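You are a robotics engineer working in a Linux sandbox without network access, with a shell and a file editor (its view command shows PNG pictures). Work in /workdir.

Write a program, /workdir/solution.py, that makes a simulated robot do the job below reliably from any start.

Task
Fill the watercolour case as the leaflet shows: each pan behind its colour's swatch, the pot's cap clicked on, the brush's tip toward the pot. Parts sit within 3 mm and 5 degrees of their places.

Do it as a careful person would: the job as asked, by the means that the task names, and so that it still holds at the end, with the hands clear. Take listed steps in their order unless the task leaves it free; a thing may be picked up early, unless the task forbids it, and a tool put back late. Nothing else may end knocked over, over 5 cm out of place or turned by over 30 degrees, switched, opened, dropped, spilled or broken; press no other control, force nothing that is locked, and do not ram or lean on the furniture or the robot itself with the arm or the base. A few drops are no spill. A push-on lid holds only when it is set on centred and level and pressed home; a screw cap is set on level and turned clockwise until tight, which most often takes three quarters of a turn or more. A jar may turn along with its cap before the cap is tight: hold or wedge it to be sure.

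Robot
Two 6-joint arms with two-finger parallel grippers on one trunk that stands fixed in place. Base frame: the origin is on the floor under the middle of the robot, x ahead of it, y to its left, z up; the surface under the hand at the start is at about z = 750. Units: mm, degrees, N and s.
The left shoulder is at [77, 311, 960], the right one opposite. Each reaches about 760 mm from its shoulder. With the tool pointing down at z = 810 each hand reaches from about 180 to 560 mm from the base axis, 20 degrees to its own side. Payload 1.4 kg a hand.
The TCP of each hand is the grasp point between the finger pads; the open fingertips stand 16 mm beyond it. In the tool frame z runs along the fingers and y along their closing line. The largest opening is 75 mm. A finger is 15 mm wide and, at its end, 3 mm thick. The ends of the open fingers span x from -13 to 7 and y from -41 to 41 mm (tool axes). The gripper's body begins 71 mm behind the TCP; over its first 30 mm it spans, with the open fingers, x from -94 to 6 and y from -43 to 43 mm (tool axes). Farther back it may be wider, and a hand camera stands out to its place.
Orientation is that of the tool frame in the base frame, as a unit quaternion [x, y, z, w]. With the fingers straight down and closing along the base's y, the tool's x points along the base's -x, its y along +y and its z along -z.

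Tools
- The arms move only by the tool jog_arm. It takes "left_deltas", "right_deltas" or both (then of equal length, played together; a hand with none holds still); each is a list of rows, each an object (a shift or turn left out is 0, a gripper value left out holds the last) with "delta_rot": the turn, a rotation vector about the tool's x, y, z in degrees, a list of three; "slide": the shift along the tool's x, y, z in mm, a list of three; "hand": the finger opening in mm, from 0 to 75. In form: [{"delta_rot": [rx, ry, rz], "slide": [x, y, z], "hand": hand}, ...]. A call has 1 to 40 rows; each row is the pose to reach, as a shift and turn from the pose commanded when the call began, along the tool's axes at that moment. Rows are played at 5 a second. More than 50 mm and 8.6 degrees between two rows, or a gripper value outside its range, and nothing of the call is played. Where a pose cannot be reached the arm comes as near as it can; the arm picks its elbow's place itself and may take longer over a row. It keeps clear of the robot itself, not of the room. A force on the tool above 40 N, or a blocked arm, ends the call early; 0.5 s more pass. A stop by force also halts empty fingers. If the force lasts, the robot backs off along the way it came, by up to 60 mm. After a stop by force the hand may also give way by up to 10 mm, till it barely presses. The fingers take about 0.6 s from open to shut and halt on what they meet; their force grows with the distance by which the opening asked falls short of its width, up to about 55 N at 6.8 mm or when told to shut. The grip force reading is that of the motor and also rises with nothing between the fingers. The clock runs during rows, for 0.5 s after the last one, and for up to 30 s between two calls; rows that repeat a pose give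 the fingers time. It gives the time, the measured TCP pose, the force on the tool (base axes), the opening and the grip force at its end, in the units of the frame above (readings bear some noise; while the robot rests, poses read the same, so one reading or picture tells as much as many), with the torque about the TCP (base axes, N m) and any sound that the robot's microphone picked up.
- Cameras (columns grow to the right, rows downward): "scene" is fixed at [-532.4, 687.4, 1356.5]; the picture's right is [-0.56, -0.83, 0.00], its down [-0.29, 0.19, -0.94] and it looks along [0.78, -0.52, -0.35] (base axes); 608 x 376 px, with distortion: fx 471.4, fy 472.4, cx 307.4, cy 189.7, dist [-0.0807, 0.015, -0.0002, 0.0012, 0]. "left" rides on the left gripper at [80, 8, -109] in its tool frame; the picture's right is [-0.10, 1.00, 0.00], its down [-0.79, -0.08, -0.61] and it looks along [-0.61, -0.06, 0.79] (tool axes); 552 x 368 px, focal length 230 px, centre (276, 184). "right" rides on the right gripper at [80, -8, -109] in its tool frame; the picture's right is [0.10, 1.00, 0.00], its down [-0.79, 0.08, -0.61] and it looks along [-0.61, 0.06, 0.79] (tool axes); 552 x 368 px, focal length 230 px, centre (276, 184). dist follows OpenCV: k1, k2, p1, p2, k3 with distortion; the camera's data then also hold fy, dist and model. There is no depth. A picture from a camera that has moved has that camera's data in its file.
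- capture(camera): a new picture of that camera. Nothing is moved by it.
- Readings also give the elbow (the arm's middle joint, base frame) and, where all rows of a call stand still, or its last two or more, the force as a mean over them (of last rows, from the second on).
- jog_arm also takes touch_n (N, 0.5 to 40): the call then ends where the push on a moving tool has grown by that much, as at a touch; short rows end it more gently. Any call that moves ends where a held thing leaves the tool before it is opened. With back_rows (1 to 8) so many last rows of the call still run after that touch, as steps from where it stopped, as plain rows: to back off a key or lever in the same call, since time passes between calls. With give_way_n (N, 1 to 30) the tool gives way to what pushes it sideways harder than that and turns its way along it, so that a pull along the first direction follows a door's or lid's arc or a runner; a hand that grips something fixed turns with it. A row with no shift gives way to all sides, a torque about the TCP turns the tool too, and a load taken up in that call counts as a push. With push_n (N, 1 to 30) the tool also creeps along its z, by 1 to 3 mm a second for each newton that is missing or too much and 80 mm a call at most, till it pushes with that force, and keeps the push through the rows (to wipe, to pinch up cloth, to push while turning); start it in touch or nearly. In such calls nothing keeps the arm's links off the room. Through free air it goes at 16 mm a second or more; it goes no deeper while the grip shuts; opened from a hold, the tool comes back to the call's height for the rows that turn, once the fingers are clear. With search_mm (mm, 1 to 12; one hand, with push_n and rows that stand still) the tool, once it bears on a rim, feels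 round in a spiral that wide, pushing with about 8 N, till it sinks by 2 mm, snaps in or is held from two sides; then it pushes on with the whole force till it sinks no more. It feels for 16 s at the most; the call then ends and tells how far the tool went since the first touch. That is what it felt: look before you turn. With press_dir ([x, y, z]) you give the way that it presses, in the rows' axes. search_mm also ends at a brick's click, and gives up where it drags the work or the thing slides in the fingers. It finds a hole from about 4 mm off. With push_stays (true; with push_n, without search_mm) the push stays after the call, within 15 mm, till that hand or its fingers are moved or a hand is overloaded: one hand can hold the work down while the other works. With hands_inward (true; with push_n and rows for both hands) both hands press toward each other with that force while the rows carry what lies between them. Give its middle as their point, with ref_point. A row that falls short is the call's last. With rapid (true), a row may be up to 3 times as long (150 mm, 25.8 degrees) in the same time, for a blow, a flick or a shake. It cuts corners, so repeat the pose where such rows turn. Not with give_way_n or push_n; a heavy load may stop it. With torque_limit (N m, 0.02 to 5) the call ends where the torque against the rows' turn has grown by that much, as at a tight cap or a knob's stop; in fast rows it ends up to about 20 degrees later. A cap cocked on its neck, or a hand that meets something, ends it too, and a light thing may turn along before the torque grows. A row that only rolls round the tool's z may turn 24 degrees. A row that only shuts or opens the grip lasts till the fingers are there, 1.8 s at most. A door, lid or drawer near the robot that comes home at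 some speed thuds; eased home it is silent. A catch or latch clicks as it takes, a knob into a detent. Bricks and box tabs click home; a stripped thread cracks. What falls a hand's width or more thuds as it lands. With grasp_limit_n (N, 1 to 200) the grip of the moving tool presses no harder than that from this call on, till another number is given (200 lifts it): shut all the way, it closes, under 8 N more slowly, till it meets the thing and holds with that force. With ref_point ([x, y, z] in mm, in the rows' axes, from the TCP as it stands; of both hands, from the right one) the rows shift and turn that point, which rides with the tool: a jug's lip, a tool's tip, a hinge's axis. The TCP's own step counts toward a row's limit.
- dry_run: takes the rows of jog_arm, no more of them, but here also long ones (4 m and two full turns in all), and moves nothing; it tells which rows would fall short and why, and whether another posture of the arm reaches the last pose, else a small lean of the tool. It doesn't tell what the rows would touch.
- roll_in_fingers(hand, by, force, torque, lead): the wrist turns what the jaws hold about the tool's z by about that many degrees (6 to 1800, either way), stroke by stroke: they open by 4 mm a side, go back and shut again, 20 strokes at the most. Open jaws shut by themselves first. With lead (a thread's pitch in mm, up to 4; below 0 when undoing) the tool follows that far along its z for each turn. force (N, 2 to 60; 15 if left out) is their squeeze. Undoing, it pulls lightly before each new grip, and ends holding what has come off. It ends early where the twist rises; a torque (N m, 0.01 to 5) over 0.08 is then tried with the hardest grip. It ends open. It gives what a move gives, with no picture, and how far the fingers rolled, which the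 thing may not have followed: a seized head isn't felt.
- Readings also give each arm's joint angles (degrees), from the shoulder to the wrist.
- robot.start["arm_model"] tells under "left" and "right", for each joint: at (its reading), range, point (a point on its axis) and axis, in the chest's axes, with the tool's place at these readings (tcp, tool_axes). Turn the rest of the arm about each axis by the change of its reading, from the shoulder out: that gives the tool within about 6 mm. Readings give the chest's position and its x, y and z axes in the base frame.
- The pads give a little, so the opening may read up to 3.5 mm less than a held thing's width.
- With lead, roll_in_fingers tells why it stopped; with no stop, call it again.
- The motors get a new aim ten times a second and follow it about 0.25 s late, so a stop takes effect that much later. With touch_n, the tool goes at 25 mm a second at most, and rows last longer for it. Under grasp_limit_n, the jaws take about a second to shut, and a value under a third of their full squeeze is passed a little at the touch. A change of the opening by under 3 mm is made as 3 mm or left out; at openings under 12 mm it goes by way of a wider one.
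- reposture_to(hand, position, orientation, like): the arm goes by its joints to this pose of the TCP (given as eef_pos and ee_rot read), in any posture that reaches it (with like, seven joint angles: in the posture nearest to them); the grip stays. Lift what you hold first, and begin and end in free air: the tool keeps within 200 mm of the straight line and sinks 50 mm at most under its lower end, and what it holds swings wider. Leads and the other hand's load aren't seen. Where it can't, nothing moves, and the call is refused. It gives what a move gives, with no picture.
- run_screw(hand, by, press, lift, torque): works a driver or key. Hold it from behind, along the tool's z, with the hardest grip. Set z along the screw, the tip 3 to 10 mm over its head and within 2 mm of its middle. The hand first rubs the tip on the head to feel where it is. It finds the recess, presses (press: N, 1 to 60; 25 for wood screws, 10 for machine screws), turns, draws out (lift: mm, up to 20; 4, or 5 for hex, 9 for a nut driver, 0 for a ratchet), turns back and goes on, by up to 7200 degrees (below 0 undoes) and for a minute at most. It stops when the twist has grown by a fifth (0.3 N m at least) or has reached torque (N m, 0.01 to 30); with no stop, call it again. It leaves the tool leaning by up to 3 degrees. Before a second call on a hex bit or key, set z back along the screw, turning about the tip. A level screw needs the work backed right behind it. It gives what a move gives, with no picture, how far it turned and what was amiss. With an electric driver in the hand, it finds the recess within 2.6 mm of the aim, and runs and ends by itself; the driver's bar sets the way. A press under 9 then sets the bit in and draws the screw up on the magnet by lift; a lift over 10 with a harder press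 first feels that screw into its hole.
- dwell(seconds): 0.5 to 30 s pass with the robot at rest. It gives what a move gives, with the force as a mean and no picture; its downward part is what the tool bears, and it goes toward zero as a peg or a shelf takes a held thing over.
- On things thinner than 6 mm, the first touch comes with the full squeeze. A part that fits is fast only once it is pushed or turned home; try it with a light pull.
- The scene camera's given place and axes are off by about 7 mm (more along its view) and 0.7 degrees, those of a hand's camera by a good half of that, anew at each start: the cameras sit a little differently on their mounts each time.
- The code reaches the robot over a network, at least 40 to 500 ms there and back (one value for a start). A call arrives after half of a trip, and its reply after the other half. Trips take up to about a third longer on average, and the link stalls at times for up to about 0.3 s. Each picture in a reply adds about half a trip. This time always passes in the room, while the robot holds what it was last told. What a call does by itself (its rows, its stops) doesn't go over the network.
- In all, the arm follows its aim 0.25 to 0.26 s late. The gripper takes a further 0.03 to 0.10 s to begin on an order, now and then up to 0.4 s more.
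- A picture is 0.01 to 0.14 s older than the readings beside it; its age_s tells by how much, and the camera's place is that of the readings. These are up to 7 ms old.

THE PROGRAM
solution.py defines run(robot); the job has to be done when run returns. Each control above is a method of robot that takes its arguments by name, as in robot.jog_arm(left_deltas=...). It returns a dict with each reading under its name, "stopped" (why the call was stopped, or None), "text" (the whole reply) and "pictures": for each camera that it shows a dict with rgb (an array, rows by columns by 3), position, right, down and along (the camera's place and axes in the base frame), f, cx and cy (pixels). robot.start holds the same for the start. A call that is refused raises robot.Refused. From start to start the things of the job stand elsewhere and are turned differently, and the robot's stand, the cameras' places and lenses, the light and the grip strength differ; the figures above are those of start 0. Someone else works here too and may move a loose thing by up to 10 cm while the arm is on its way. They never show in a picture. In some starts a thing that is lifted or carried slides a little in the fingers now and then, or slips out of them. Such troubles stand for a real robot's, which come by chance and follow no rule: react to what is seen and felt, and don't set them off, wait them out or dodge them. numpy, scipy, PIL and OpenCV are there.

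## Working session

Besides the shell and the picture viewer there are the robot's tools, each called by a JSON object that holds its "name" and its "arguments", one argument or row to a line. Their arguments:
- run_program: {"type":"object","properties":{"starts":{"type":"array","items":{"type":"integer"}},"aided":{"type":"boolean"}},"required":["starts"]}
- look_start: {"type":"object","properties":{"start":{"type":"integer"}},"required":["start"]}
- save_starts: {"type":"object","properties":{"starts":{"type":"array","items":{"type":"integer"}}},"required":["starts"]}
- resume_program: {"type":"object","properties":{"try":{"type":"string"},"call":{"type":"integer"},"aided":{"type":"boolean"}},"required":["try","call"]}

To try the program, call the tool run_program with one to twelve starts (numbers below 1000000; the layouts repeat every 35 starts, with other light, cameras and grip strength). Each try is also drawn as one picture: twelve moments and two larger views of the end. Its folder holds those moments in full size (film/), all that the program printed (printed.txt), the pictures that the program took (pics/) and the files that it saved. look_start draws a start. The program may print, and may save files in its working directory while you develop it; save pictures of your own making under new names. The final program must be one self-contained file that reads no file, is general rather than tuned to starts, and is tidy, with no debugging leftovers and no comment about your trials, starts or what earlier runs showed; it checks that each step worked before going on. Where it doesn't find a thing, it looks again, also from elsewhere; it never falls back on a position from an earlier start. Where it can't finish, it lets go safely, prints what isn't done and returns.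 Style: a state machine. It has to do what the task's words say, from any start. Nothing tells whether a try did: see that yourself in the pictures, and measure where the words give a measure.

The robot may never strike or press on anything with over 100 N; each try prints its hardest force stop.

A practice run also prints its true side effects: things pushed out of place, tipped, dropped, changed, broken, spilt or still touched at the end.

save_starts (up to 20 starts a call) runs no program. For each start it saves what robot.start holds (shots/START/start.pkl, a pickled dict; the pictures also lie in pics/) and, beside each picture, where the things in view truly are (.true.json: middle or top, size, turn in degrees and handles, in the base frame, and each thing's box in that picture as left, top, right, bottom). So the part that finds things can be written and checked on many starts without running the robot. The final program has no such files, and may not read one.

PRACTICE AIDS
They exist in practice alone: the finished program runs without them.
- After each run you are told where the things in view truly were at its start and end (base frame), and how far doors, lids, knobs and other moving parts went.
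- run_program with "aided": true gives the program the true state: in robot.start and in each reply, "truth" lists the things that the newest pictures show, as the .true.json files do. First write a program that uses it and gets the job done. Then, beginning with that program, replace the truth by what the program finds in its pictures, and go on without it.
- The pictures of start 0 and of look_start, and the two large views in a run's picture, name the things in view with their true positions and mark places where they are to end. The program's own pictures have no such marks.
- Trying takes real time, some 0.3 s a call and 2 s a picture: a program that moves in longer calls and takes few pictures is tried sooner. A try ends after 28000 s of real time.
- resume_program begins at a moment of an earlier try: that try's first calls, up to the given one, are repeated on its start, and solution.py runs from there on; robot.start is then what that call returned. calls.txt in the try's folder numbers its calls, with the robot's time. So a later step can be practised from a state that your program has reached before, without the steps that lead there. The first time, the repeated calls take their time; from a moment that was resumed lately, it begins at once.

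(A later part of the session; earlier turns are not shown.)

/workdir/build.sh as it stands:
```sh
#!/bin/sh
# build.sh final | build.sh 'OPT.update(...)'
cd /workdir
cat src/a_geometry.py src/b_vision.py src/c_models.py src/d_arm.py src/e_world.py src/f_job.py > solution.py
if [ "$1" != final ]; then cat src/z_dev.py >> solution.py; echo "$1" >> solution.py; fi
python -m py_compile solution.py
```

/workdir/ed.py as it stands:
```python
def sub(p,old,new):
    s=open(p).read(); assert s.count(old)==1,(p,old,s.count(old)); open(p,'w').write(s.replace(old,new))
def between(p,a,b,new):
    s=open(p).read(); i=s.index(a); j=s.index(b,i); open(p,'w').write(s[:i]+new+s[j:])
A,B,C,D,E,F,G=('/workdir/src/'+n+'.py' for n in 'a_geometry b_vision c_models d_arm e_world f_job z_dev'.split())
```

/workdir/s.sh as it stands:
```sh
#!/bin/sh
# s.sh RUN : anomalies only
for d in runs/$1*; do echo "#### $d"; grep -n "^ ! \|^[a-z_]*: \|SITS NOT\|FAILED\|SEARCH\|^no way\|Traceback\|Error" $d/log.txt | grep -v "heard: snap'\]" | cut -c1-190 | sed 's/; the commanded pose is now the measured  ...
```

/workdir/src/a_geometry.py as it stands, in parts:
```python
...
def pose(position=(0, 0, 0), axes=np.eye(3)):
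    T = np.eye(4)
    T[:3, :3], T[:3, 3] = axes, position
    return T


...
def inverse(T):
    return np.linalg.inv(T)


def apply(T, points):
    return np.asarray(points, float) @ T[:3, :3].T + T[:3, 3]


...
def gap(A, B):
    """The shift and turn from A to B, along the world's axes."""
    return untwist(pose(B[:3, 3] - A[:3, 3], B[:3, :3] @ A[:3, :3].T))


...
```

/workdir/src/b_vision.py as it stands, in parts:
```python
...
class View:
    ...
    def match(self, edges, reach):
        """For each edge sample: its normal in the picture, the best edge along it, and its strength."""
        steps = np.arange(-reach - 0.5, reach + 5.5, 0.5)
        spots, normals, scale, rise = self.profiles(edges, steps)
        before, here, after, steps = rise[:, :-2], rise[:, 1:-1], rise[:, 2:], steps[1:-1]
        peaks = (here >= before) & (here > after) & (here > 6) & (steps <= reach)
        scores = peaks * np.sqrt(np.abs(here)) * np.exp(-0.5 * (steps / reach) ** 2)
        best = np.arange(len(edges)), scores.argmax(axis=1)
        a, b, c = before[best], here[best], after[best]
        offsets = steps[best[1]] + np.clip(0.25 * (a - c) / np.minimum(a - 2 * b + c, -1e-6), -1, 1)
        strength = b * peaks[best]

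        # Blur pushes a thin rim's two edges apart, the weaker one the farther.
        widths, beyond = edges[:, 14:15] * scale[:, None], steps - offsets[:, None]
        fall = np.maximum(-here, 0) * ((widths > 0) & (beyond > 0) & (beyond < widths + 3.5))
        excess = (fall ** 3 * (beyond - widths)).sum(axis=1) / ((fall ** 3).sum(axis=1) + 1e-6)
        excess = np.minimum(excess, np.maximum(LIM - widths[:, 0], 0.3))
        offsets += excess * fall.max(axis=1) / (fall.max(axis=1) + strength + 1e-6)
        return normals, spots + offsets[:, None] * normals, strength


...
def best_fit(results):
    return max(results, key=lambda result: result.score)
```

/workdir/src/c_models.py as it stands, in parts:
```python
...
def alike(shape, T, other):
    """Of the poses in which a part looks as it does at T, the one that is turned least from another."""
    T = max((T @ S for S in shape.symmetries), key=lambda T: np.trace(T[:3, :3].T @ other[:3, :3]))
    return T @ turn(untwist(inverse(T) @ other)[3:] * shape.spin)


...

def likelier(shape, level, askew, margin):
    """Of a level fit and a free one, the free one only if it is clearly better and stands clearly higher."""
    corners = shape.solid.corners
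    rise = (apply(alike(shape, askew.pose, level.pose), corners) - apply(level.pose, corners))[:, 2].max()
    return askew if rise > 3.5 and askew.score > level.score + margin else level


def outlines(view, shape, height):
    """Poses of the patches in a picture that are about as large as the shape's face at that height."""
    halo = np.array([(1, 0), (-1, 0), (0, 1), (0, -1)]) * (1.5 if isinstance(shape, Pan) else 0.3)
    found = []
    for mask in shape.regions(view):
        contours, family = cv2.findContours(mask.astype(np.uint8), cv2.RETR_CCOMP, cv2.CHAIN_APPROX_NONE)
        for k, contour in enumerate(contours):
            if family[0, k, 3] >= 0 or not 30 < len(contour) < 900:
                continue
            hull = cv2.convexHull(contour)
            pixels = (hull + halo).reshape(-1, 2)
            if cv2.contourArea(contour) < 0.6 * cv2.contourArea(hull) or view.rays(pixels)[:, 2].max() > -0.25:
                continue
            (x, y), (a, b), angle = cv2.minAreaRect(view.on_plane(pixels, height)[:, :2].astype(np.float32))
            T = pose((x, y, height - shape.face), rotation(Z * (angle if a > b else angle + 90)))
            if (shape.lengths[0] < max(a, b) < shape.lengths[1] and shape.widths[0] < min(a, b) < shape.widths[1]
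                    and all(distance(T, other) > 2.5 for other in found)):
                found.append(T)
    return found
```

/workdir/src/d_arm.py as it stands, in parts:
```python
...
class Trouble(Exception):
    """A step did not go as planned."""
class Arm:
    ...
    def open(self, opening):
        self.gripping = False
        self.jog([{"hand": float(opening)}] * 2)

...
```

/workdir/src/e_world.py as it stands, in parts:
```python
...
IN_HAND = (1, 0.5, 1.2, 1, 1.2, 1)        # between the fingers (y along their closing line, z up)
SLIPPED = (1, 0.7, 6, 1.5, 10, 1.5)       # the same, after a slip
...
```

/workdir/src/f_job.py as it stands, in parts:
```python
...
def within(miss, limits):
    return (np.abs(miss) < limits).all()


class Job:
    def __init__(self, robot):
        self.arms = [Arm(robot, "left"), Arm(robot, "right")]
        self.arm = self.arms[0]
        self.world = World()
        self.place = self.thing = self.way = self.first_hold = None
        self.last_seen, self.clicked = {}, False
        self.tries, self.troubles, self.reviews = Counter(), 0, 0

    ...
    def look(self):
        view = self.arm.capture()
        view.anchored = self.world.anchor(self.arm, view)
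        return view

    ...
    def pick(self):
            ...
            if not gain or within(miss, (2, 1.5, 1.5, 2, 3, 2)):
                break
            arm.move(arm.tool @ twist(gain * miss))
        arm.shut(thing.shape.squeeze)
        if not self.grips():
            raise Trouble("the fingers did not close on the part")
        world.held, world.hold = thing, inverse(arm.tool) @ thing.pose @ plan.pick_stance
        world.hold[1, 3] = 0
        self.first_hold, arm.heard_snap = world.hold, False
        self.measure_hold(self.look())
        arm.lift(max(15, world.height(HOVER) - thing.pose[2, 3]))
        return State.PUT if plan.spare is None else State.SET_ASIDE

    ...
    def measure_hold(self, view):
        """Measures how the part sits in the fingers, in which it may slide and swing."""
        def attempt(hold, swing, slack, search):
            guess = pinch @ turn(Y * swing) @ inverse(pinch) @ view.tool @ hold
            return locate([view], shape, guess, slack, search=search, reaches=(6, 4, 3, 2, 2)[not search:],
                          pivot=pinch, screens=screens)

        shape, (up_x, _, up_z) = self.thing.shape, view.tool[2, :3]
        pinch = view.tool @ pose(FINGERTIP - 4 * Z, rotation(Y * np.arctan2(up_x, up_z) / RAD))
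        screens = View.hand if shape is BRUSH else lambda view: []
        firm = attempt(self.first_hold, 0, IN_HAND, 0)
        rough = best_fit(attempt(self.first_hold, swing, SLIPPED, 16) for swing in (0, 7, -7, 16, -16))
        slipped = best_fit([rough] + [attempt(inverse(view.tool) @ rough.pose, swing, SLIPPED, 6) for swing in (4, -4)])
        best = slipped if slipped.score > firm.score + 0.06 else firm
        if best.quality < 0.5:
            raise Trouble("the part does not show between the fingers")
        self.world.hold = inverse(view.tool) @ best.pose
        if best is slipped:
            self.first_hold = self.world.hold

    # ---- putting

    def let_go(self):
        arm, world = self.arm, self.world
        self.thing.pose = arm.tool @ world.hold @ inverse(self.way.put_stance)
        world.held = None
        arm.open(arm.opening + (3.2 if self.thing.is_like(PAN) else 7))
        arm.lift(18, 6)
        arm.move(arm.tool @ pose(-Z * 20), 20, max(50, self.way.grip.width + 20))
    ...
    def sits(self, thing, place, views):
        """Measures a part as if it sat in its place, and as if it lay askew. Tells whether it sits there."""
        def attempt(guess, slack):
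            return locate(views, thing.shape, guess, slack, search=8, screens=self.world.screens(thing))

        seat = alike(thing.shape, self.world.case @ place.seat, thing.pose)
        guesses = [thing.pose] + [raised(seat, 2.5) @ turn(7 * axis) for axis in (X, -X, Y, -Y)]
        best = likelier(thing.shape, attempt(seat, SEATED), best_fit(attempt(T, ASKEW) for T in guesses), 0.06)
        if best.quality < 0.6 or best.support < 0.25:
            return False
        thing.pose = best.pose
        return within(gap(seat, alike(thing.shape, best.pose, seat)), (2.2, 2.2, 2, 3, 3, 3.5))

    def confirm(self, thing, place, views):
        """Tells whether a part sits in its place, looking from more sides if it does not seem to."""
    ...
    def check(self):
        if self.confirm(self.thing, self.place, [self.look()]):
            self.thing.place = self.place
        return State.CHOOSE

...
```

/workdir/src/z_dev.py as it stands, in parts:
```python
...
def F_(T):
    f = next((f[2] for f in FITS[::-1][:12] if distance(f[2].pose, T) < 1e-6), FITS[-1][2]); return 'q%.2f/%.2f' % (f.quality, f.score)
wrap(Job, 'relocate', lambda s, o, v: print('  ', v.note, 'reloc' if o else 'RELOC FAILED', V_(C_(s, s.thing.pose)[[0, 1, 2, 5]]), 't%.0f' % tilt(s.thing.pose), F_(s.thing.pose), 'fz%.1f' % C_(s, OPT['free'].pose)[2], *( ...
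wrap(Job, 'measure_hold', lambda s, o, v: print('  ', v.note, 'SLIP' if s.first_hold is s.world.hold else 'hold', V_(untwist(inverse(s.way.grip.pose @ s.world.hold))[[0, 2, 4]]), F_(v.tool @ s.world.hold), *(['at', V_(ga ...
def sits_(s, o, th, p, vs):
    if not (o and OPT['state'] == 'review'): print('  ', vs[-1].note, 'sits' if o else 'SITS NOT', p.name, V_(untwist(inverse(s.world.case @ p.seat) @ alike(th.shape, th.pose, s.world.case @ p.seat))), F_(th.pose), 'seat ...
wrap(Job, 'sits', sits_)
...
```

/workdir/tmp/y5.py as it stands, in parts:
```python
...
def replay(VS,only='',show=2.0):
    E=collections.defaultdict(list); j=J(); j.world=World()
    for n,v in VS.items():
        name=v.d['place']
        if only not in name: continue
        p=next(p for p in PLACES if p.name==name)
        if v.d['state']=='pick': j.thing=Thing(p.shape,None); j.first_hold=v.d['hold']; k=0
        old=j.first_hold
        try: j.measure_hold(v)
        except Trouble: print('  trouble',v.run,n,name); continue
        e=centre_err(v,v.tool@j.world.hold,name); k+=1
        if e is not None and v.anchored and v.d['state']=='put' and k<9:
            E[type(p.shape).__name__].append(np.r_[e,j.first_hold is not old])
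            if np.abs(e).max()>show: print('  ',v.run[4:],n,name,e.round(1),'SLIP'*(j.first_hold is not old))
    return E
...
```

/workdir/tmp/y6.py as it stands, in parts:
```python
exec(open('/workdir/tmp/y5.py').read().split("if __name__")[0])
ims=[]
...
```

View /workdir/tmp/a.png

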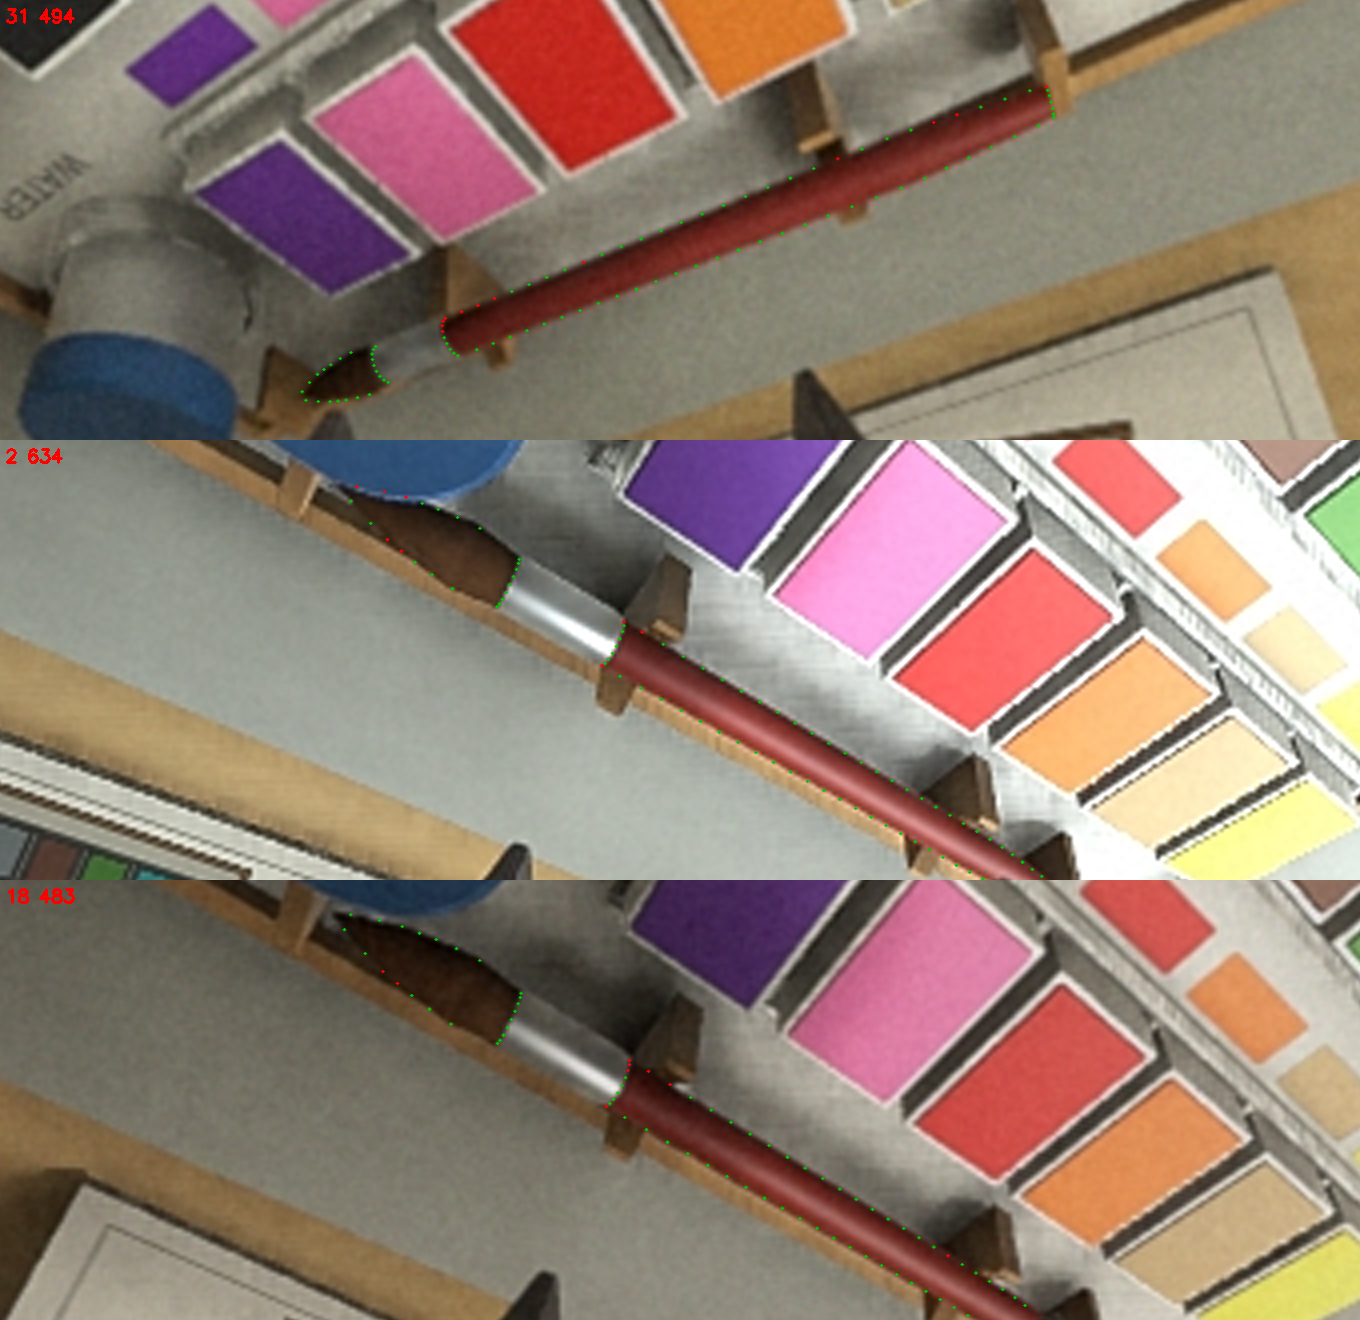

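```bash
cd /workdir && python - <<'EOF'
from ed import *
sub(B,"LIM = 3\n",""); sub(B,"LIM - widths","3 - widths")
between(C,"def likelier(","def outlines(",'''def departure(shape, T, other):
    """How the corners of a part at T are shifted from those of the part at another pose."""
    return apply(alike(shape, T, other), shape.solid.corners) - apply(other, shape.solid.corners)


def likelier(shape, level, askew, margin):
    """Of a level fit and a free one, the free one only if it is clearly better and stands clearly higher."""
    rise = departure(shape, askew.pose, level.pose)[:, 2].max()
    return askew if rise > 3.5 and askew.score > level.score + margin else level


''')
sub(F,"        return within(gap(seat, alike(thing.shape, best.pose, seat)), (2.2, 2.2, 2, 3, 3, 3.5))","        return np.linalg.norm(departure(thing.shape, best.pose, seat), axis=1).max() < 2.6")
between(F,"        firm = attempt(self.first_hold","    # ---- putting",'''        best, latest = (attempt(hold, 0, IN_HAND, 0) for hold in (self.first_hold, self.slipped_hold))
        rough = best_fit(attempt(self.slipped_hold, swing, SLIPPED, 16) for swing in (0, 7, -7, 16, -16))
        slipped = best_fit([rough] + [attempt(inverse(view.tool) @ rough.pose, swing, SLIPPED, 0) for swing in (4, -4)])
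        if latest.score > best.score + 0.04:
            best = latest
        if slipped.score > best.score + 0.07:
            best, self.slipped_hold = slipped, inverse(view.tool) @ slipped.pose
        if best.quality < 0.5:
            raise Trouble("the part does not show between the fingers")
        self.world.hold = inverse(view.tool) @ best.pose

''')
sub(F,"self.first_hold, arm.heard_snap = world.hold, False","self.first_hold, self.slipped_hold, arm.heard_snap = world.hold, world.hold, False")
sub(F,"self.way = self.first_hold = None","self.way = self.first_hold = self.slipped_hold = None")
sub(F,"if self.confirm(self.thing, self.place, [self.look()]):","if self.confirm(self.thing, self.place, [] if self.place is BRUSH_PLACE else [self.look()]):")
sub(G,"'SLIP' if s.first_hold is s.world.hold else 'hold'","'SLIP' if np.allclose(s.slipped_hold, s.world.hold) else 'hold'")
sub(G,"'seated %.2f' % FITS[-6][2].score, 'askew %.2f' % max(f[2].score for f in FITS[-5:])","'seated %.2f' % max(f[2].score for f in FITS[-12:-10]), 'askew %.2f' % max(f[2].score for f in FITS[-10:])")
sub(G,"FITS[::-1][:12]","FITS[::-1][:20]")
s=open('tmp/y5.py').read().replace("j.first_hold=v.d['hold']","j.first_hold=j.slipped_hold=v.d['hold']").replace("old=j.first_hold","old=j.slipped_hold").replace("j.first_hold is not old","j.slipped_hold is not old").replace("if np.abs(e).max()>show:","if np.abs(e).max()>show or j.slipped_hold is not old:"); open('tmp/y5.py','w').write(s)
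EOF
./build.sh pass; export OMP_NUM_THREADS=1; (timeout 570 python tmp/y5.py "" 014_start17 014_start31 > tmp/o1.txt 2>&1 &  timeout 570 python tmp/y5.py "" 014_start18 014_start25  > tmp/o2.txt 2>&1; wait); cat tmp/o1.txt tmp/o2.txt
```

```text
   start17 76 yellow pan [1.6 0.2 0.1] SLIP
   start17 518 brush [ 1.1  1.1 -1.5] SLIP
014_start17 Pan 66 mean [-0.07  0.14 -0.31  0.02] sd [0.53 0.52 0.43]
014_start17 Pot 7 mean [-1.61 -0.11  0.87  0.  ] sd [0.27 0.24 0.15]
014_start17 Cap 6 mean [-0.69  0.19  0.42  0.  ] sd [0.11 0.16 0.27]
014_start17 Brush 5 mean [ 0.64  1.17 -0.34  0.2 ] sd [0.54 0.2  0.8 ]
   start31 79 yellow pan [-2.5  0.7  2. ] 
   start31 193 pink pan [0.1 0.6 2.2] SLIP
   start31 486 brush [ 0.9 -3.  -0.2] 
   start31 518 brush [ 1.3 -0.1 -2.6] 
014_start31 Pan 65 mean [-0.41  0.16 -0.16  0.02] sd [0.61 0.31 0.62]
014_start31 Pot 3 mean [-0.02 -0.13  0.31  0.  ] sd [0.11 0.16 0.38]
014_start31 Cap 4 mean [-0.22 -0.13 -0.14  0.  ] sd [0.36 0.24 0.17]
014_start31 Brush 8 mean [ 0.8  -1.17 -1.37  0.  ] sd [0.33 1.11 0.81]
   start18 376 black pan [-0.8 -0.5 -0.5] SLIP
014_start18 Pan 65 mean [-0.17  0.09 -0.15  0.02] sd [0.38 0.33 0.37]
014_start18 Pot 5 mean [-0.55 -0.01  0.49  0.  ] sd [0.36 0.15 0.33]
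014_start18 Cap 7 mean [ 0.54  0.37 -0.78  0.  ] sd [0.25 0.29 0.21]
014_start18 Brush 4 mean [-0.36 -0.33  1.8   0.  ] sd [0.05 0.11 0.46]
014_start25 Pan 59 mean [-0.36  0.   -0.38  0.  ] sd [0.57 0.31 0.39]
014_start25 Pot 4 mean [-0.46  0.2   0.28  0.  ] sd [0.6  0.22 0.33]
014_start25 Cap 4 mean [-0.43  1.01 -0.28  0.  ] sd [0.44 0.26 0.27]
014_start25 Brush 3 mean [-0.88  1.51  0.63  0.  ] sd [0.35 0.3  0.28]
```

{"name": "run_program", "arguments": {
  "starts": [71,73,75,76,77,78,79,103],
  "aided": true
}}

```text
start 71: the program ran to its end; ended at 1038 s after 557 calls; force stops 0; side effects: none; picture: runs/015_start71/film.png
truly, at the start (base frame, mm): yellow paint pan middle [570.0, -195.0, 769.0], turned -93.0 degrees; beige paint pan middle [490.0, 262.0, 769.0], turned -89.0 degrees; orange paint pan middle [493.0, -348.0, 769.0], turned 13.0 degrees; red paint pan middle [570.0, 329.0, 769.0], turned -83.0 degrees; pink paint pan middle [490.0, 195.0, 769.0], turned -100.0 degrees; purple paint pan middle [570.0, -262.0, 769.0], turned -82.0 degrees; blue paint pan middle [570.0, 262.0, 769.0], turned -94.0 degrees; teal paint pan middle [570.0, -329.0, 769.0], turned -92.0 degrees; green paint pan middle [490.0, -195.0, 769.0], turned -88.0 degrees; brown paint pan middle [570.0, 195.0, 769.0], turned -84.0 degrees; grey paint pan middle [490.0, -262.0, 769.0], turned -98.0 degrees; black paint pan middle [490.0, 329.0, 769.0], turned -99.0 degrees; water pot middle [660.0, -215.0, 782.0], turned -90.0 degrees; mop brush middle [670.0, 257.0, 778.0], turned 54.0 degrees; pot cap middle [660.0, -300.0, 767.0], turned -90.0 degrees; watercolour case middle [570.0, 0.0, 775.0], turned -90.0 degrees
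truly, at the end (base frame, mm): yellow paint pan middle [594.0, 113.0, 777.0], turned -90.0 degrees; beige paint pan middle [595.0, 81.0, 777.0], turned -90.0 degrees; orange paint pan middle [595.0, 50.0, 777.0], turned -90.0 degrees; red paint pan middle [595.0, 18.0, 777.0], turned -90.0 degrees; pink paint pan middle [594.0, -15.0, 777.0], turned -90.0 degrees; purple paint pan middle [594.0, -47.0, 777.0], turned -90.0 degrees; blue paint pan middle [524.0, 113.0, 777.0], turned -90.0 degrees; teal paint pan middle [525.0, 82.0, 777.0], turned -90.0 degrees; green paint pan middle [524.0, 50.0, 777.0], turned -90.0 degrees; brown paint pan middle [525.0, 18.0, 777.0], turned -90.0 degrees; grey paint pan middle [524.0, -15.0, 777.0], turned -90.0 degrees; black paint pan middle [524.0, -47.0, 777.0], turned -90.0 degrees; water pot middle [596.0, -101.0, 790.0], turned -101.0 degrees; mop brush middle [640.0, -8.0, 786.0], turned -180.0 degrees; pot cap middle [596.0, -101.0, 811.0], turned -57.0 degrees
The case is filled.
calls 557 pics 225 cpu 115 troubles 0

start 73: the program ran to its end; ended at 703 s after 455 calls; force stops 0; side effects: none; picture: runs/015_start73/film.png
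truly, at the start (base frame, mm): yellow paint pan middle [520.0, -245.0, 769.0], turned -93.0 degrees; beige paint pan middle [440.0, 212.0, 769.0], turned -89.0 degrees; orange paint pan middle [446.0, -398.0, 769.0], turned 61.0 degrees; red paint pan middle [520.0, 279.0, 769.0], turned -83.0 degrees; pink paint pan middle [440.0, 145.0, 769.0], turned -100.0 degrees; purple paint pan middle [520.0, -312.0, 769.0], turned -82.0 degrees; blue paint pan middle [520.0, 212.0, 769.0], turned -94.0 degrees; teal paint pan middle [504.0, -384.0, 769.0], turned -158.0 degrees; green paint pan middle [440.0, -245.0, 769.0], turned -88.0 degrees; brown paint pan middle [520.0, 145.0, 769.0], turned -84.0 degrees; grey paint pan middle [440.0, -312.0, 769.0], turned -98.0 degrees; black paint pan middle [440.0, 279.0, 769.0], turned -99.0 degrees; water pot middle [610.0, -265.0, 782.0], turned -90.0 degrees; mop brush middle [620.0, 207.0, 778.0], turned 54.0 degrees; pot cap middle [610.0, -350.0, 767.0], turned -90.0 degrees; blue t-shirt middle [392.0, 741.0, 760.0], its own corners (two of the hem, then the upper outer ends) [[192.0, 892.0, 752.0], [215.0, 580.0, 752.0], [504.0, 529.0, 754.0], [489.0, 914.0, 751.0]], the middle of its top edge [500.0, 742.0, 752.0], 56% lying open
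truly, at the end (base frame, mm): yellow paint pan middle [544.0, 63.0, 777.0], turned -90.0 degrees; beige paint pan middle [545.0, 31.0, 777.0], turned -90.0 degrees; orange paint pan middle [545.0, -1.0, 777.0], turned 90.0 degrees; red paint pan middle [544.0, -33.0, 777.0], turned -90.0 degrees; pink paint pan middle [545.0, -65.0, 777.0], turned -90.0 degrees; purple paint pan middle [545.0, -97.0, 777.0], turned -90.0 degrees; blue paint pan middle [475.0, 63.0, 777.0], turned -90.0 degrees; teal paint pan middle [475.0, 31.0, 777.0], turned -90.0 degrees; green paint pan middle [475.0, -1.0, 777.0], turned -90.0 degrees; brown paint pan middle [475.0, -33.0, 777.0], turned -90.0 degrees; grey paint pan middle [475.0, -64.0, 777.0], turned -90.0 degrees; black paint pan middle [474.0, -97.0, 777.0], turned -90.0 degrees; water pot middle [546.0, -151.0, 790.0], turned -70.0 degrees; mop brush middle [590.0, -57.0, 786.0], turned 0.0 degrees; pot cap middle [546.0, -151.0, 811.0], turned -54.0 degrees; blue t-shirt middle [392.0, 741.0, 760.0], its own corners (two of the hem, then the upper outer ends) [[192.0, 892.0, 752.0], [215.0, 580.0, 752.0], [504.0, 529.0, 754.0], [489.0, 914.0, 751.0]], the middle of its top edge [500.0, 742.0, 752.0], 56% lying open
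The case is filled.
calls 455 pics 184 cpu 96 troubles 0

start 75: the program ran to its end; ended at 858 s after 449 calls; force stops 0; side effects: none; picture: runs/015_start75/film.png
truly, at the start (base frame, mm): yellow paint pan middle [520.0, -245.0, 769.0], turned -93.0 degrees; beige paint pan middle [440.0, 212.0, 769.0], turned -89.0 degrees; orange paint pan middle [441.0, -390.0, 769.0], turned -96.0 degrees; red paint pan middle [520.0, 279.0, 769.0], turned -83.0 degrees; pink paint pan middle [440.0, 145.0, 769.0], turned -100.0 degrees; purple paint pan middle [520.0, -312.0, 769.0], turned -82.0 degrees; blue paint pan middle [520.0, 212.0, 769.0], turned -94.0 degrees; teal paint pan middle [535.0, -379.0, 769.0], turned -75.0 degrees; green paint pan middle [440.0, -245.0, 769.0], turned -88.0 degrees; brown paint pan middle [520.0, 145.0, 769.0], turned -84.0 degrees; grey paint pan middle [456.0, -331.0, 769.0], turned -65.0 degrees; black paint pan middle [440.0, 279.0, 769.0], turned -99.0 degrees; water pot middle [610.0, -265.0, 782.0], turned -90.0 degrees; mop brush middle [620.0, 207.0, 778.0], turned 53.0 degrees; pot cap middle [610.0, -350.0, 767.0], turned -90.0 degrees; watercolour case middle [520.0, -50.0, 775.0], turned -90.0 degrees
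truly, at the end (base frame, mm): yellow paint pan middle [545.0, 63.0, 777.0], turned -90.0 degrees; beige paint pan middle [544.0, 31.0, 777.0], turned -90.0 degrees; orange paint pan middle [545.0, -1.0, 777.0], turned -90.0 degrees; red paint pan middle [544.0, -33.0, 777.0], turned -90.0 degrees; pink paint pan middle [544.0, -65.0, 777.0], turned -90.0 degrees; purple paint pan middle [544.0, -97.0, 777.0], turned -90.0 degrees; blue paint pan middle [475.0, 63.0, 777.0], turned -90.0 degrees; teal paint pan middle [474.0, 31.0, 777.0], turned -90.0 degrees; green paint pan middle [475.0, -1.0, 777.0], turned -90.0 degrees; brown paint pan middle [475.0, -33.0, 777.0], turned -90.0 degrees; grey paint pan middle [475.0, -65.0, 777.0], turned -90.0 degrees; black paint pan middle [474.0, -98.0, 777.0], turned -90.0 degrees; water pot middle [546.0, -151.0, 790.0], turned -59.0 degrees; mop brush middle [590.0, -58.0, 786.0], turned 180.0 degrees; pot cap middle [546.0, -151.0, 811.0], turned -35.0 degrees; blue t-shirt middle [392.0, 741.0, 760.0], its own corners (two of the hem, then the upper outer ends) [[192.0, 892.0, 752.0], [215.0, 580.0, 752.0], [505.0, 529.0, 754.0], [489.0, 914.0, 751.0]], the middle of its top edge [500.0, 741.0, 752.0], 56% lying open
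The case is filled.
calls 449 pics 184 cpu 101 troubles 0

start 76: the program ran to its end; ended at 860 s after 453 calls; force stops 0; side effects: none; picture: runs/015_start76/film.png
truly, at the start (base frame, mm): yellow paint pan middle [520.0, -195.0, 769.0], turned -93.0 degrees; beige paint pan middle [440.0, 262.0, 769.0], turned -89.0 degrees; orange paint pan middle [440.0, -329.0, 769.0], turned -87.0 degrees; red paint pan middle [520.0, 329.0, 769.0], turned -83.0 degrees; pink paint pan middle [440.0, 195.0, 769.0], turned -100.0 degrees; purple paint pan middle [520.0, -262.0, 769.0], turned -82.0 degrees; blue paint pan middle [520.0, 262.0, 769.0], turned -94.0 degrees; teal paint pan middle [536.0, -324.0, 769.0], turned 106.0 degrees; green paint pan middle [440.0, -195.0, 769.0], turned -88.0 degrees; brown paint pan middle [520.0, 195.0, 769.0], turned -84.0 degrees; grey paint pan middle [438.0, -252.0, 769.0], turned 101.0 degrees; black paint pan middle [456.0, 344.0, 769.0], turned 166.0 degrees; water pot middle [602.0, -205.0, 782.0], turned -57.0 degrees; mop brush middle [620.0, 257.0, 778.0], turned 54.0 degrees; pot cap middle [607.0, -283.0, 767.0], turned 80.0 degrees; watercolour case middle [520.0, 0.0, 775.0], turned -90.0 degrees
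truly, at the end (base frame, mm): yellow paint pan middle [544.0, 113.0, 777.0], turned -90.0 degrees; beige paint pan middle [544.0, 81.0, 777.0], turned -90.0 degrees; orange paint pan middle [544.0, 49.0, 777.0], turned -90.0 degrees; red paint pan middle [544.0, 17.0, 777.0], turned -90.0 degrees; pink paint pan middle [544.0, -15.0, 777.0], turned -90.0 degrees; purple paint pan middle [544.0, -47.0, 777.0], turned -90.0 degrees; blue paint pan middle [474.0, 113.0, 777.0], turned -90.0 degrees; teal paint pan middle [475.0, 81.0, 777.0], turned 90.0 degrees; green paint pan middle [475.0, 49.0, 777.0], turned -90.0 degrees; brown paint pan middle [475.0, 17.0, 777.0], turned -90.0 degrees; grey paint pan middle [474.0, -15.0, 777.0], turned 90.0 degrees; black paint pan middle [474.0, -47.0, 777.0], turned 90.0 degrees; water pot middle [546.0, -101.0, 790.0], turned -49.0 degrees; mop brush middle [590.0, -9.0, 786.0], turned 180.0 degrees; pot cap middle [546.0, -101.0, 811.0], turned 115.0 degrees
The case is filled.
calls 453 pics 183 cpu 100 troubles 0

start 77: the program ran to its end; ended at 832 s after 481 calls; force stops 0; side effects: none; picture: runs/015_start77/film.png
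truly, at the start (base frame, mm): yellow paint pan middle [520.0, -245.0, 769.0], turned -93.0 degrees; beige paint pan middle [440.0, 212.0, 769.0], turned -89.0 degrees; orange paint pan middle [440.0, -379.0, 769.0], turned -87.0 degrees; red paint pan middle [510.0, 286.0, 769.0], turned -51.0 degrees; pink paint pan middle [423.0, 136.0, 769.0], turned 69.0 degrees; purple paint pan middle [520.0, -312.0, 769.0], turned -82.0 degrees; blue paint pan middle [520.0, 212.0, 769.0], turned -94.0 degrees; teal paint pan middle [500.0, -396.0, 769.0], turned 92.0 degrees; green paint pan middle [440.0, -245.0, 769.0], turned -88.0 degrees; brown paint pan middle [520.0, 145.0, 769.0], turned -84.0 degrees; grey paint pan middle [440.0, -312.0, 769.0], turned -98.0 degrees; black paint pan middle [440.0, 279.0, 769.0], turned -99.0 degrees; water pot middle [610.0, -265.0, 782.0], turned -90.0 degrees; mop brush middle [620.0, 207.0, 778.0], turned 54.0 degrees; pot cap middle [610.0, -350.0, 767.0], turned -90.0 degrees; blue t-shirt middle [392.0, 741.0, 760.0], its own corners (two of the hem, then the upper outer ends) [[192.0, 892.0, 752.0], [215.0, 580.0, 752.0], [504.0, 529.0, 754.0], [489.0, 914.0, 751.0]], the middle of its top edge [500.0, 742.0, 752.0], 56% lying open
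truly, at the end (base frame, mm): yellow paint pan middle [544.0, 64.0, 777.0], turned -90.0 degrees; beige paint pan middle [544.0, 32.0, 777.0], turned -90.0 degrees; orange paint pan middle [544.0, 0.0, 777.0], turned -90.0 degrees; red paint pan middle [544.0, -32.0, 777.0], turned -90.0 degrees; pink paint pan middle [545.0, -64.0, 777.0], turned 90.0 degrees; purple paint pan middle [544.0, -97.0, 777.0], turned -90.0 degrees; blue paint pan middle [474.0, 64.0, 777.0], turned -90.0 degrees; teal paint pan middle [474.0, 32.0, 777.0], turned 90.0 degrees; green paint pan middle [475.0, 0.0, 777.0], turned -90.0 degrees; brown paint pan middle [475.0, -32.0, 777.0], turned -90.0 degrees; grey paint pan middle [475.0, -64.0, 777.0], turned -90.0 degrees; black paint pan middle [474.0, -97.0, 777.0], turned -90.0 degrees; water pot middle [546.0, -150.0, 790.0], turned -86.0 degrees; mop brush middle [590.0, -58.0, 786.0], turned -180.0 degrees; pot cap middle [546.0, -150.0, 811.0], turned -97.0 degrees; blue t-shirt middle [392.0, 741.0, 760.0], its own corners (two of the hem, then the upper outer ends) [[192.0, 892.0, 752.0], [215.0, 580.0, 752.0], [504.0, 529.0, 754.0], [489.0, 914.0, 751.0]], the middle of its top edge [500.0, 742.0, 752.0], 56% lying open
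The case is filled.
calls 481 pics 195 cpu 106 troubles 1

start 78: the program ran to its end; ended at 932 s after 496 calls; force stops 0; side effects: none; picture: runs/015_start78/film.png
truly, at the start (base frame, mm): yellow paint pan middle [520.0, -195.0, 769.0], turned -93.0 degrees; beige paint pan middle [450.0, 246.0, 769.0], turned -163.0 degrees; orange paint pan middle [440.0, -329.0, 769.0], turned -87.0 degrees; red paint pan middle [520.0, 329.0, 769.0], turned -83.0 degrees; pink paint pan middle [432.0, 185.0, 769.0], turned 75.0 degrees; purple paint pan middle [504.0, -269.0, 769.0], turned -37.0 degrees; blue paint pan middle [520.0, 262.0, 769.0], turned -94.0 degrees; teal paint pan middle [520.0, -329.0, 769.0], turned -92.0 degrees; green paint pan middle [440.0, -195.0, 769.0], turned -88.0 degrees; brown paint pan middle [503.0, 191.0, 769.0], turned 179.0 degrees; grey paint pan middle [440.0, -262.0, 769.0], turned -98.0 degrees; black paint pan middle [440.0, 329.0, 769.0], turned -99.0 degrees; water pot middle [610.0, -215.0, 782.0], turned -90.0 degrees; mop brush middle [620.0, 257.0, 778.0], turned 54.0 degrees; pot cap middle [610.0, -300.0, 767.0], turned -90.0 degrees; watercolour case middle [520.0, 0.0, 775.0], turned -90.0 degrees
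truly, at the end (base frame, mm): yellow paint pan middle [544.0, 113.0, 777.0], turned -90.0 degrees; beige paint pan middle [544.0, 81.0, 777.0], turned -90.0 degrees; orange paint pan middle [544.0, 49.0, 777.0], turned -90.0 degrees; red paint pan middle [544.0, 17.0, 777.0], turned -90.0 degrees; pink paint pan middle [544.0, -15.0, 777.0], turned 90.0 degrees; purple paint pan middle [544.0, -47.0, 777.0], turned -90.0 degrees; blue paint pan middle [474.0, 113.0, 777.0], turned -90.0 degrees; teal paint pan middle [474.0, 81.0, 777.0], turned -90.0 degrees; green paint pan middle [474.0, 49.0, 777.0], turned -90.0 degrees; brown paint pan middle [474.0, 17.0, 777.0], turned 90.0 degrees; grey paint pan middle [474.0, -14.0, 777.0], turned -90.0 degrees; black paint pan middle [474.0, -47.0, 777.0], turned -90.0 degrees; water pot middle [546.0, -101.0, 790.0], turned -96.0 degrees; mop brush middle [590.0, -9.0, 786.0], turned 180.0 degrees; pot cap middle [546.0, -101.0, 811.0], turned -73.0 degrees; blue t-shirt middle [392.0, 791.0, 760.0], its own corners (two of the hem, then the upper outer ends) [[192.0, 942.0, 752.0], [215.0, 630.0, 752.0], [504.0, 579.0, 754.0], [489.0, 964.0, 751.0]], the middle of its top edge [500.0, 792.0, 752.0], 56% lying open
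The case is filled.
calls 496 pics 199 cpu 120 troubles 0

start 79: the program ran to its end; ended at 943 s after 498 calls; force stops 0; side effects: none; picture: runs/015_start79/film.png
truly, at the start (base frame, mm): yellow paint pan middle [520.0, -195.0, 769.0], turned -93.0 degrees; beige paint pan middle [440.0, 262.0, 769.0], turned -89.0 degrees; orange paint pan middle [440.0, -329.0, 769.0], turned -87.0 degrees; red paint pan middle [520.0, 329.0, 769.0], turned -83.0 degrees; pink paint pan middle [440.0, 195.0, 769.0], turned -100.0 degrees; purple paint pan middle [520.0, -262.0, 769.0], turned -82.0 degrees; blue paint pan middle [520.0, 262.0, 769.0], turned -94.0 degrees; teal paint pan middle [520.0, -329.0, 769.0], turned -92.0 degrees; green paint pan middle [440.0, -195.0, 769.0], turned -88.0 degrees; brown paint pan middle [500.0, 211.0, 769.0], turned 93.0 degrees; grey paint pan middle [421.0, -247.0, 769.0], turned -65.0 degrees; black paint pan middle [440.0, 349.0, 769.0], turned 156.0 degrees; water pot middle [610.0, -215.0, 782.0], turned -90.0 degrees; mop brush middle [620.0, 257.0, 778.0], turned 54.0 degrees; pot cap middle [610.0, -300.0, 767.0], turned -90.0 degrees; blue t-shirt middle [392.0, 791.0, 760.0], its own corners (two of the hem, then the upper outer ends) [[192.0, 942.0, 752.0], [215.0, 630.0, 752.0], [505.0, 579.0, 754.0], [489.0, 964.0, 751.0]], the middle of its top edge [500.0, 791.0, 752.0], 56% lying open
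truly, at the end (base frame, mm): yellow paint pan middle [544.0, 113.0, 777.0], turned -90.0 degrees; beige paint pan middle [544.0, 81.0, 777.0], turned -90.0 degrees; orange paint pan middle [545.0, 49.0, 777.0], turned -90.0 degrees; red paint pan middle [545.0, 17.0, 777.0], turned -90.0 degrees; pink paint pan middle [545.0, -15.0, 777.0], turned -90.0 degrees; purple paint pan middle [545.0, -47.0, 777.0], turned -90.0 degrees; blue paint pan middle [475.0, 113.0, 777.0], turned -90.0 degrees; teal paint pan middle [475.0, 81.0, 777.0], turned -90.0 degrees; green paint pan middle [475.0, 49.0, 777.0], turned -90.0 degrees; brown paint pan middle [474.0, 17.0, 777.0], turned 90.0 degrees; grey paint pan middle [475.0, -15.0, 777.0], turned -90.0 degrees; black paint pan middle [474.0, -48.0, 777.0], turned 90.0 degrees; water pot middle [547.0, -101.0, 790.0], turned -98.0 degrees; mop brush middle [590.0, -7.0, 786.0], turned 180.0 degrees; pot cap middle [547.0, -101.0, 811.0], turned -101.0 degrees
The case is filled.
calls 498 pics 201 cpu 124 troubles 0

start 103: the program ran to its end; ended at 724 s after 465 calls; force stops 0; side effects: none; picture: runs/015_start103/film.png
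truly, at the start (base frame, mm): yellow paint pan middle [520.0, -345.0, 769.0], turned -93.0 degrees; beige paint pan middle [440.0, 112.0, 769.0], turned -89.0 degrees; orange paint pan middle [421.0, -474.0, 769.0], turned -19.0 degrees; red paint pan middle [515.0, 198.0, 769.0], turned -16.0 degrees; pink paint pan middle [432.0, 28.0, 769.0], turned 137.0 degrees; purple paint pan middle [520.0, -412.0, 769.0], turned -82.0 degrees; blue paint pan middle [520.0, 112.0, 769.0], turned -94.0 degrees; teal paint pan middle [521.0, -487.0, 769.0], turned 72.0 degrees; green paint pan middle [422.0, -340.0, 769.0], turned -172.0 degrees; brown paint pan middle [512.0, 29.0, 769.0], turned 150.0 degrees; grey paint pan middle [440.0, -412.0, 769.0], turned -98.0 degrees; black paint pan middle [440.0, 179.0, 769.0], turned -99.0 degrees; water pot middle [610.0, -365.0, 782.0], turned -90.0 degrees; mop brush middle [620.0, 107.0, 778.0], turned 53.0 degrees; pot cap middle [610.0, -450.0, 767.0], turned -90.0 degrees; blue t-shirt middle [392.0, 641.0, 760.0], its own corners (two of the hem, then the upper outer ends) [[192.0, 792.0, 752.0], [215.0, 480.0, 752.0], [505.0, 429.0, 754.0], [489.0, 814.0, 751.0]], the middle of its top edge [500.0, 641.0, 752.0], 56% lying open
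truly, at the end (base frame, mm): yellow paint pan middle [544.0, -37.0, 777.0], turned -90.0 degrees; beige paint pan middle [544.0, -69.0, 777.0], turned -90.0 degrees; orange paint pan middle [544.0, -101.0, 777.0], turned -90.0 degrees; red paint pan middle [544.0, -133.0, 777.0], turned -90.0 degrees; pink paint pan middle [544.0, -165.0, 777.0], turned 90.0 degrees; purple paint pan middle [544.0, -198.0, 777.0], turned -90.0 degrees; blue paint pan middle [474.0, -37.0, 777.0], turned -90.0 degrees; teal paint pan middle [474.0, -69.0, 777.0], turned 90.0 degrees; green paint pan middle [474.0, -101.0, 777.0], turned 90.0 degrees; brown paint pan middle [474.0, -133.0, 777.0], turned 90.0 degrees; grey paint pan middle [474.0, -165.0, 777.0], turned -90.0 degrees; black paint pan middle [474.0, -198.0, 777.0], turned -90.0 degrees; water pot middle [546.0, -252.0, 790.0], turned -84.0 degrees; mop brush middle [590.0, -160.0, 786.0], turned 180.0 degrees; pot cap middle [546.0, -252.0, 811.0], turned -87.0 degrees; blue t-shirt middle [392.0, 641.0, 760.0], its own corners (two of the hem, then the upper outer ends) [[192.0, 792.0, 752.0], [215.0, 480.0, 752.0], [505.0, 429.0, 754.0], [489.0, 814.0, 751.0]], the middle of its top edge [500.0, 641.0, 752.0], 56% lying open
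The case is filled.
calls 465 pics 191 cpu 132 troubles 2
```

```bash
cd /workdir; ./s.sh 015
```

```text
#### runs/015_start103
246:   #403 none q0.00 s0.00 RELOC FAILED [101.8 260.6 11.6 -90.5] t0 q0.62/0.39 fz14.5 miss [-1.5 -0.5 -0.5] err[1.8 2.6 2.2] TILT90
247:pick: the part has gone
262:put: the part does not show between the fingers
277:   #455 A1.7 q0.92 s0.54 SITS NOT brush [1.1 -0.8 2.1 0.0 -1.4 -1.0] q0.93/0.57 seated 0.49 askew 0.57 err[-0.8 -0.6 2.1] TILT90
#### runs/015_start71
36:   #40 A0.9 q0.91 s0.27 RELOC FAILED [-0.3 -195.1 -8.6 177.0] t0 q0.07/0.04 fz-7.2 miss [0.5 -0.9 45.9] err[-62.3 -28.1 0.0]
#### runs/015_start73
123:   #200 A3.2 q0.85 s0.23 RELOC FAILED [-1.8 -265.7 -8.6 8.3] t0 q0.00/0.00 fz-8.6 miss [1.3 -1.4 45.4] err[20.2 -88.7 0.0]
124:== SEARCH purple pan #200 t 292.4
#### runs/015_start75
#### runs/015_start76
#### runs/015_start77
103: ! #163 t=289.7 ['stopped in row 6 (right hand): the held thing left the tool']
104:pick: stopped in row 6 (right hand): the held thing left the tool
106:== SEARCH pink pan #165 t 293.0
281:   #471 A1.7 q0.96 s0.51 SITS NOT brush [-0.1 -0.9 2.1 0.0 -1.2 -1.2] q0.94/0.55 seated 0.49 askew 0.55 err[-0.9 -0.4 2.1] TILT90
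#### runs/015_start78
266:   #452 A1.5 q0.97 s0.51 SITS NOT brush [1.6 -0.6 3.9 0.0 -2.8 -1.0] q0.75/0.42 seated 0.32 askew 0.42 err[-1.6 -0.1 1.9] TILT88
267:   #454 A1.1 q0.88 s0.36 SITS NOT brush [1.3 1.3 2.0 0.0 -2.2 -0.4] q0.63/0.38 seated 0.27 askew 0.38 err[0.3 0.2 0.0] TILT88
#### runs/015_start79
270:   #461 A1.1 q0.93 s0.50 SITS NOT brush [-2.7 0.4 0.0 0.0 0.0 -0.5] q0.68/0.31 seated 0.31 askew 0.38 err[0.4 0.2 0.0] TILT90
271:   #463 A1.2 q0.90 s0.33 SITS NOT brush [-2.5 0.2 0.1 0.0 -0.1 -0.5] q0.69/0.38 seated 0.38 askew 0.43 err[0.2 0.0 0.1] TILT90
```

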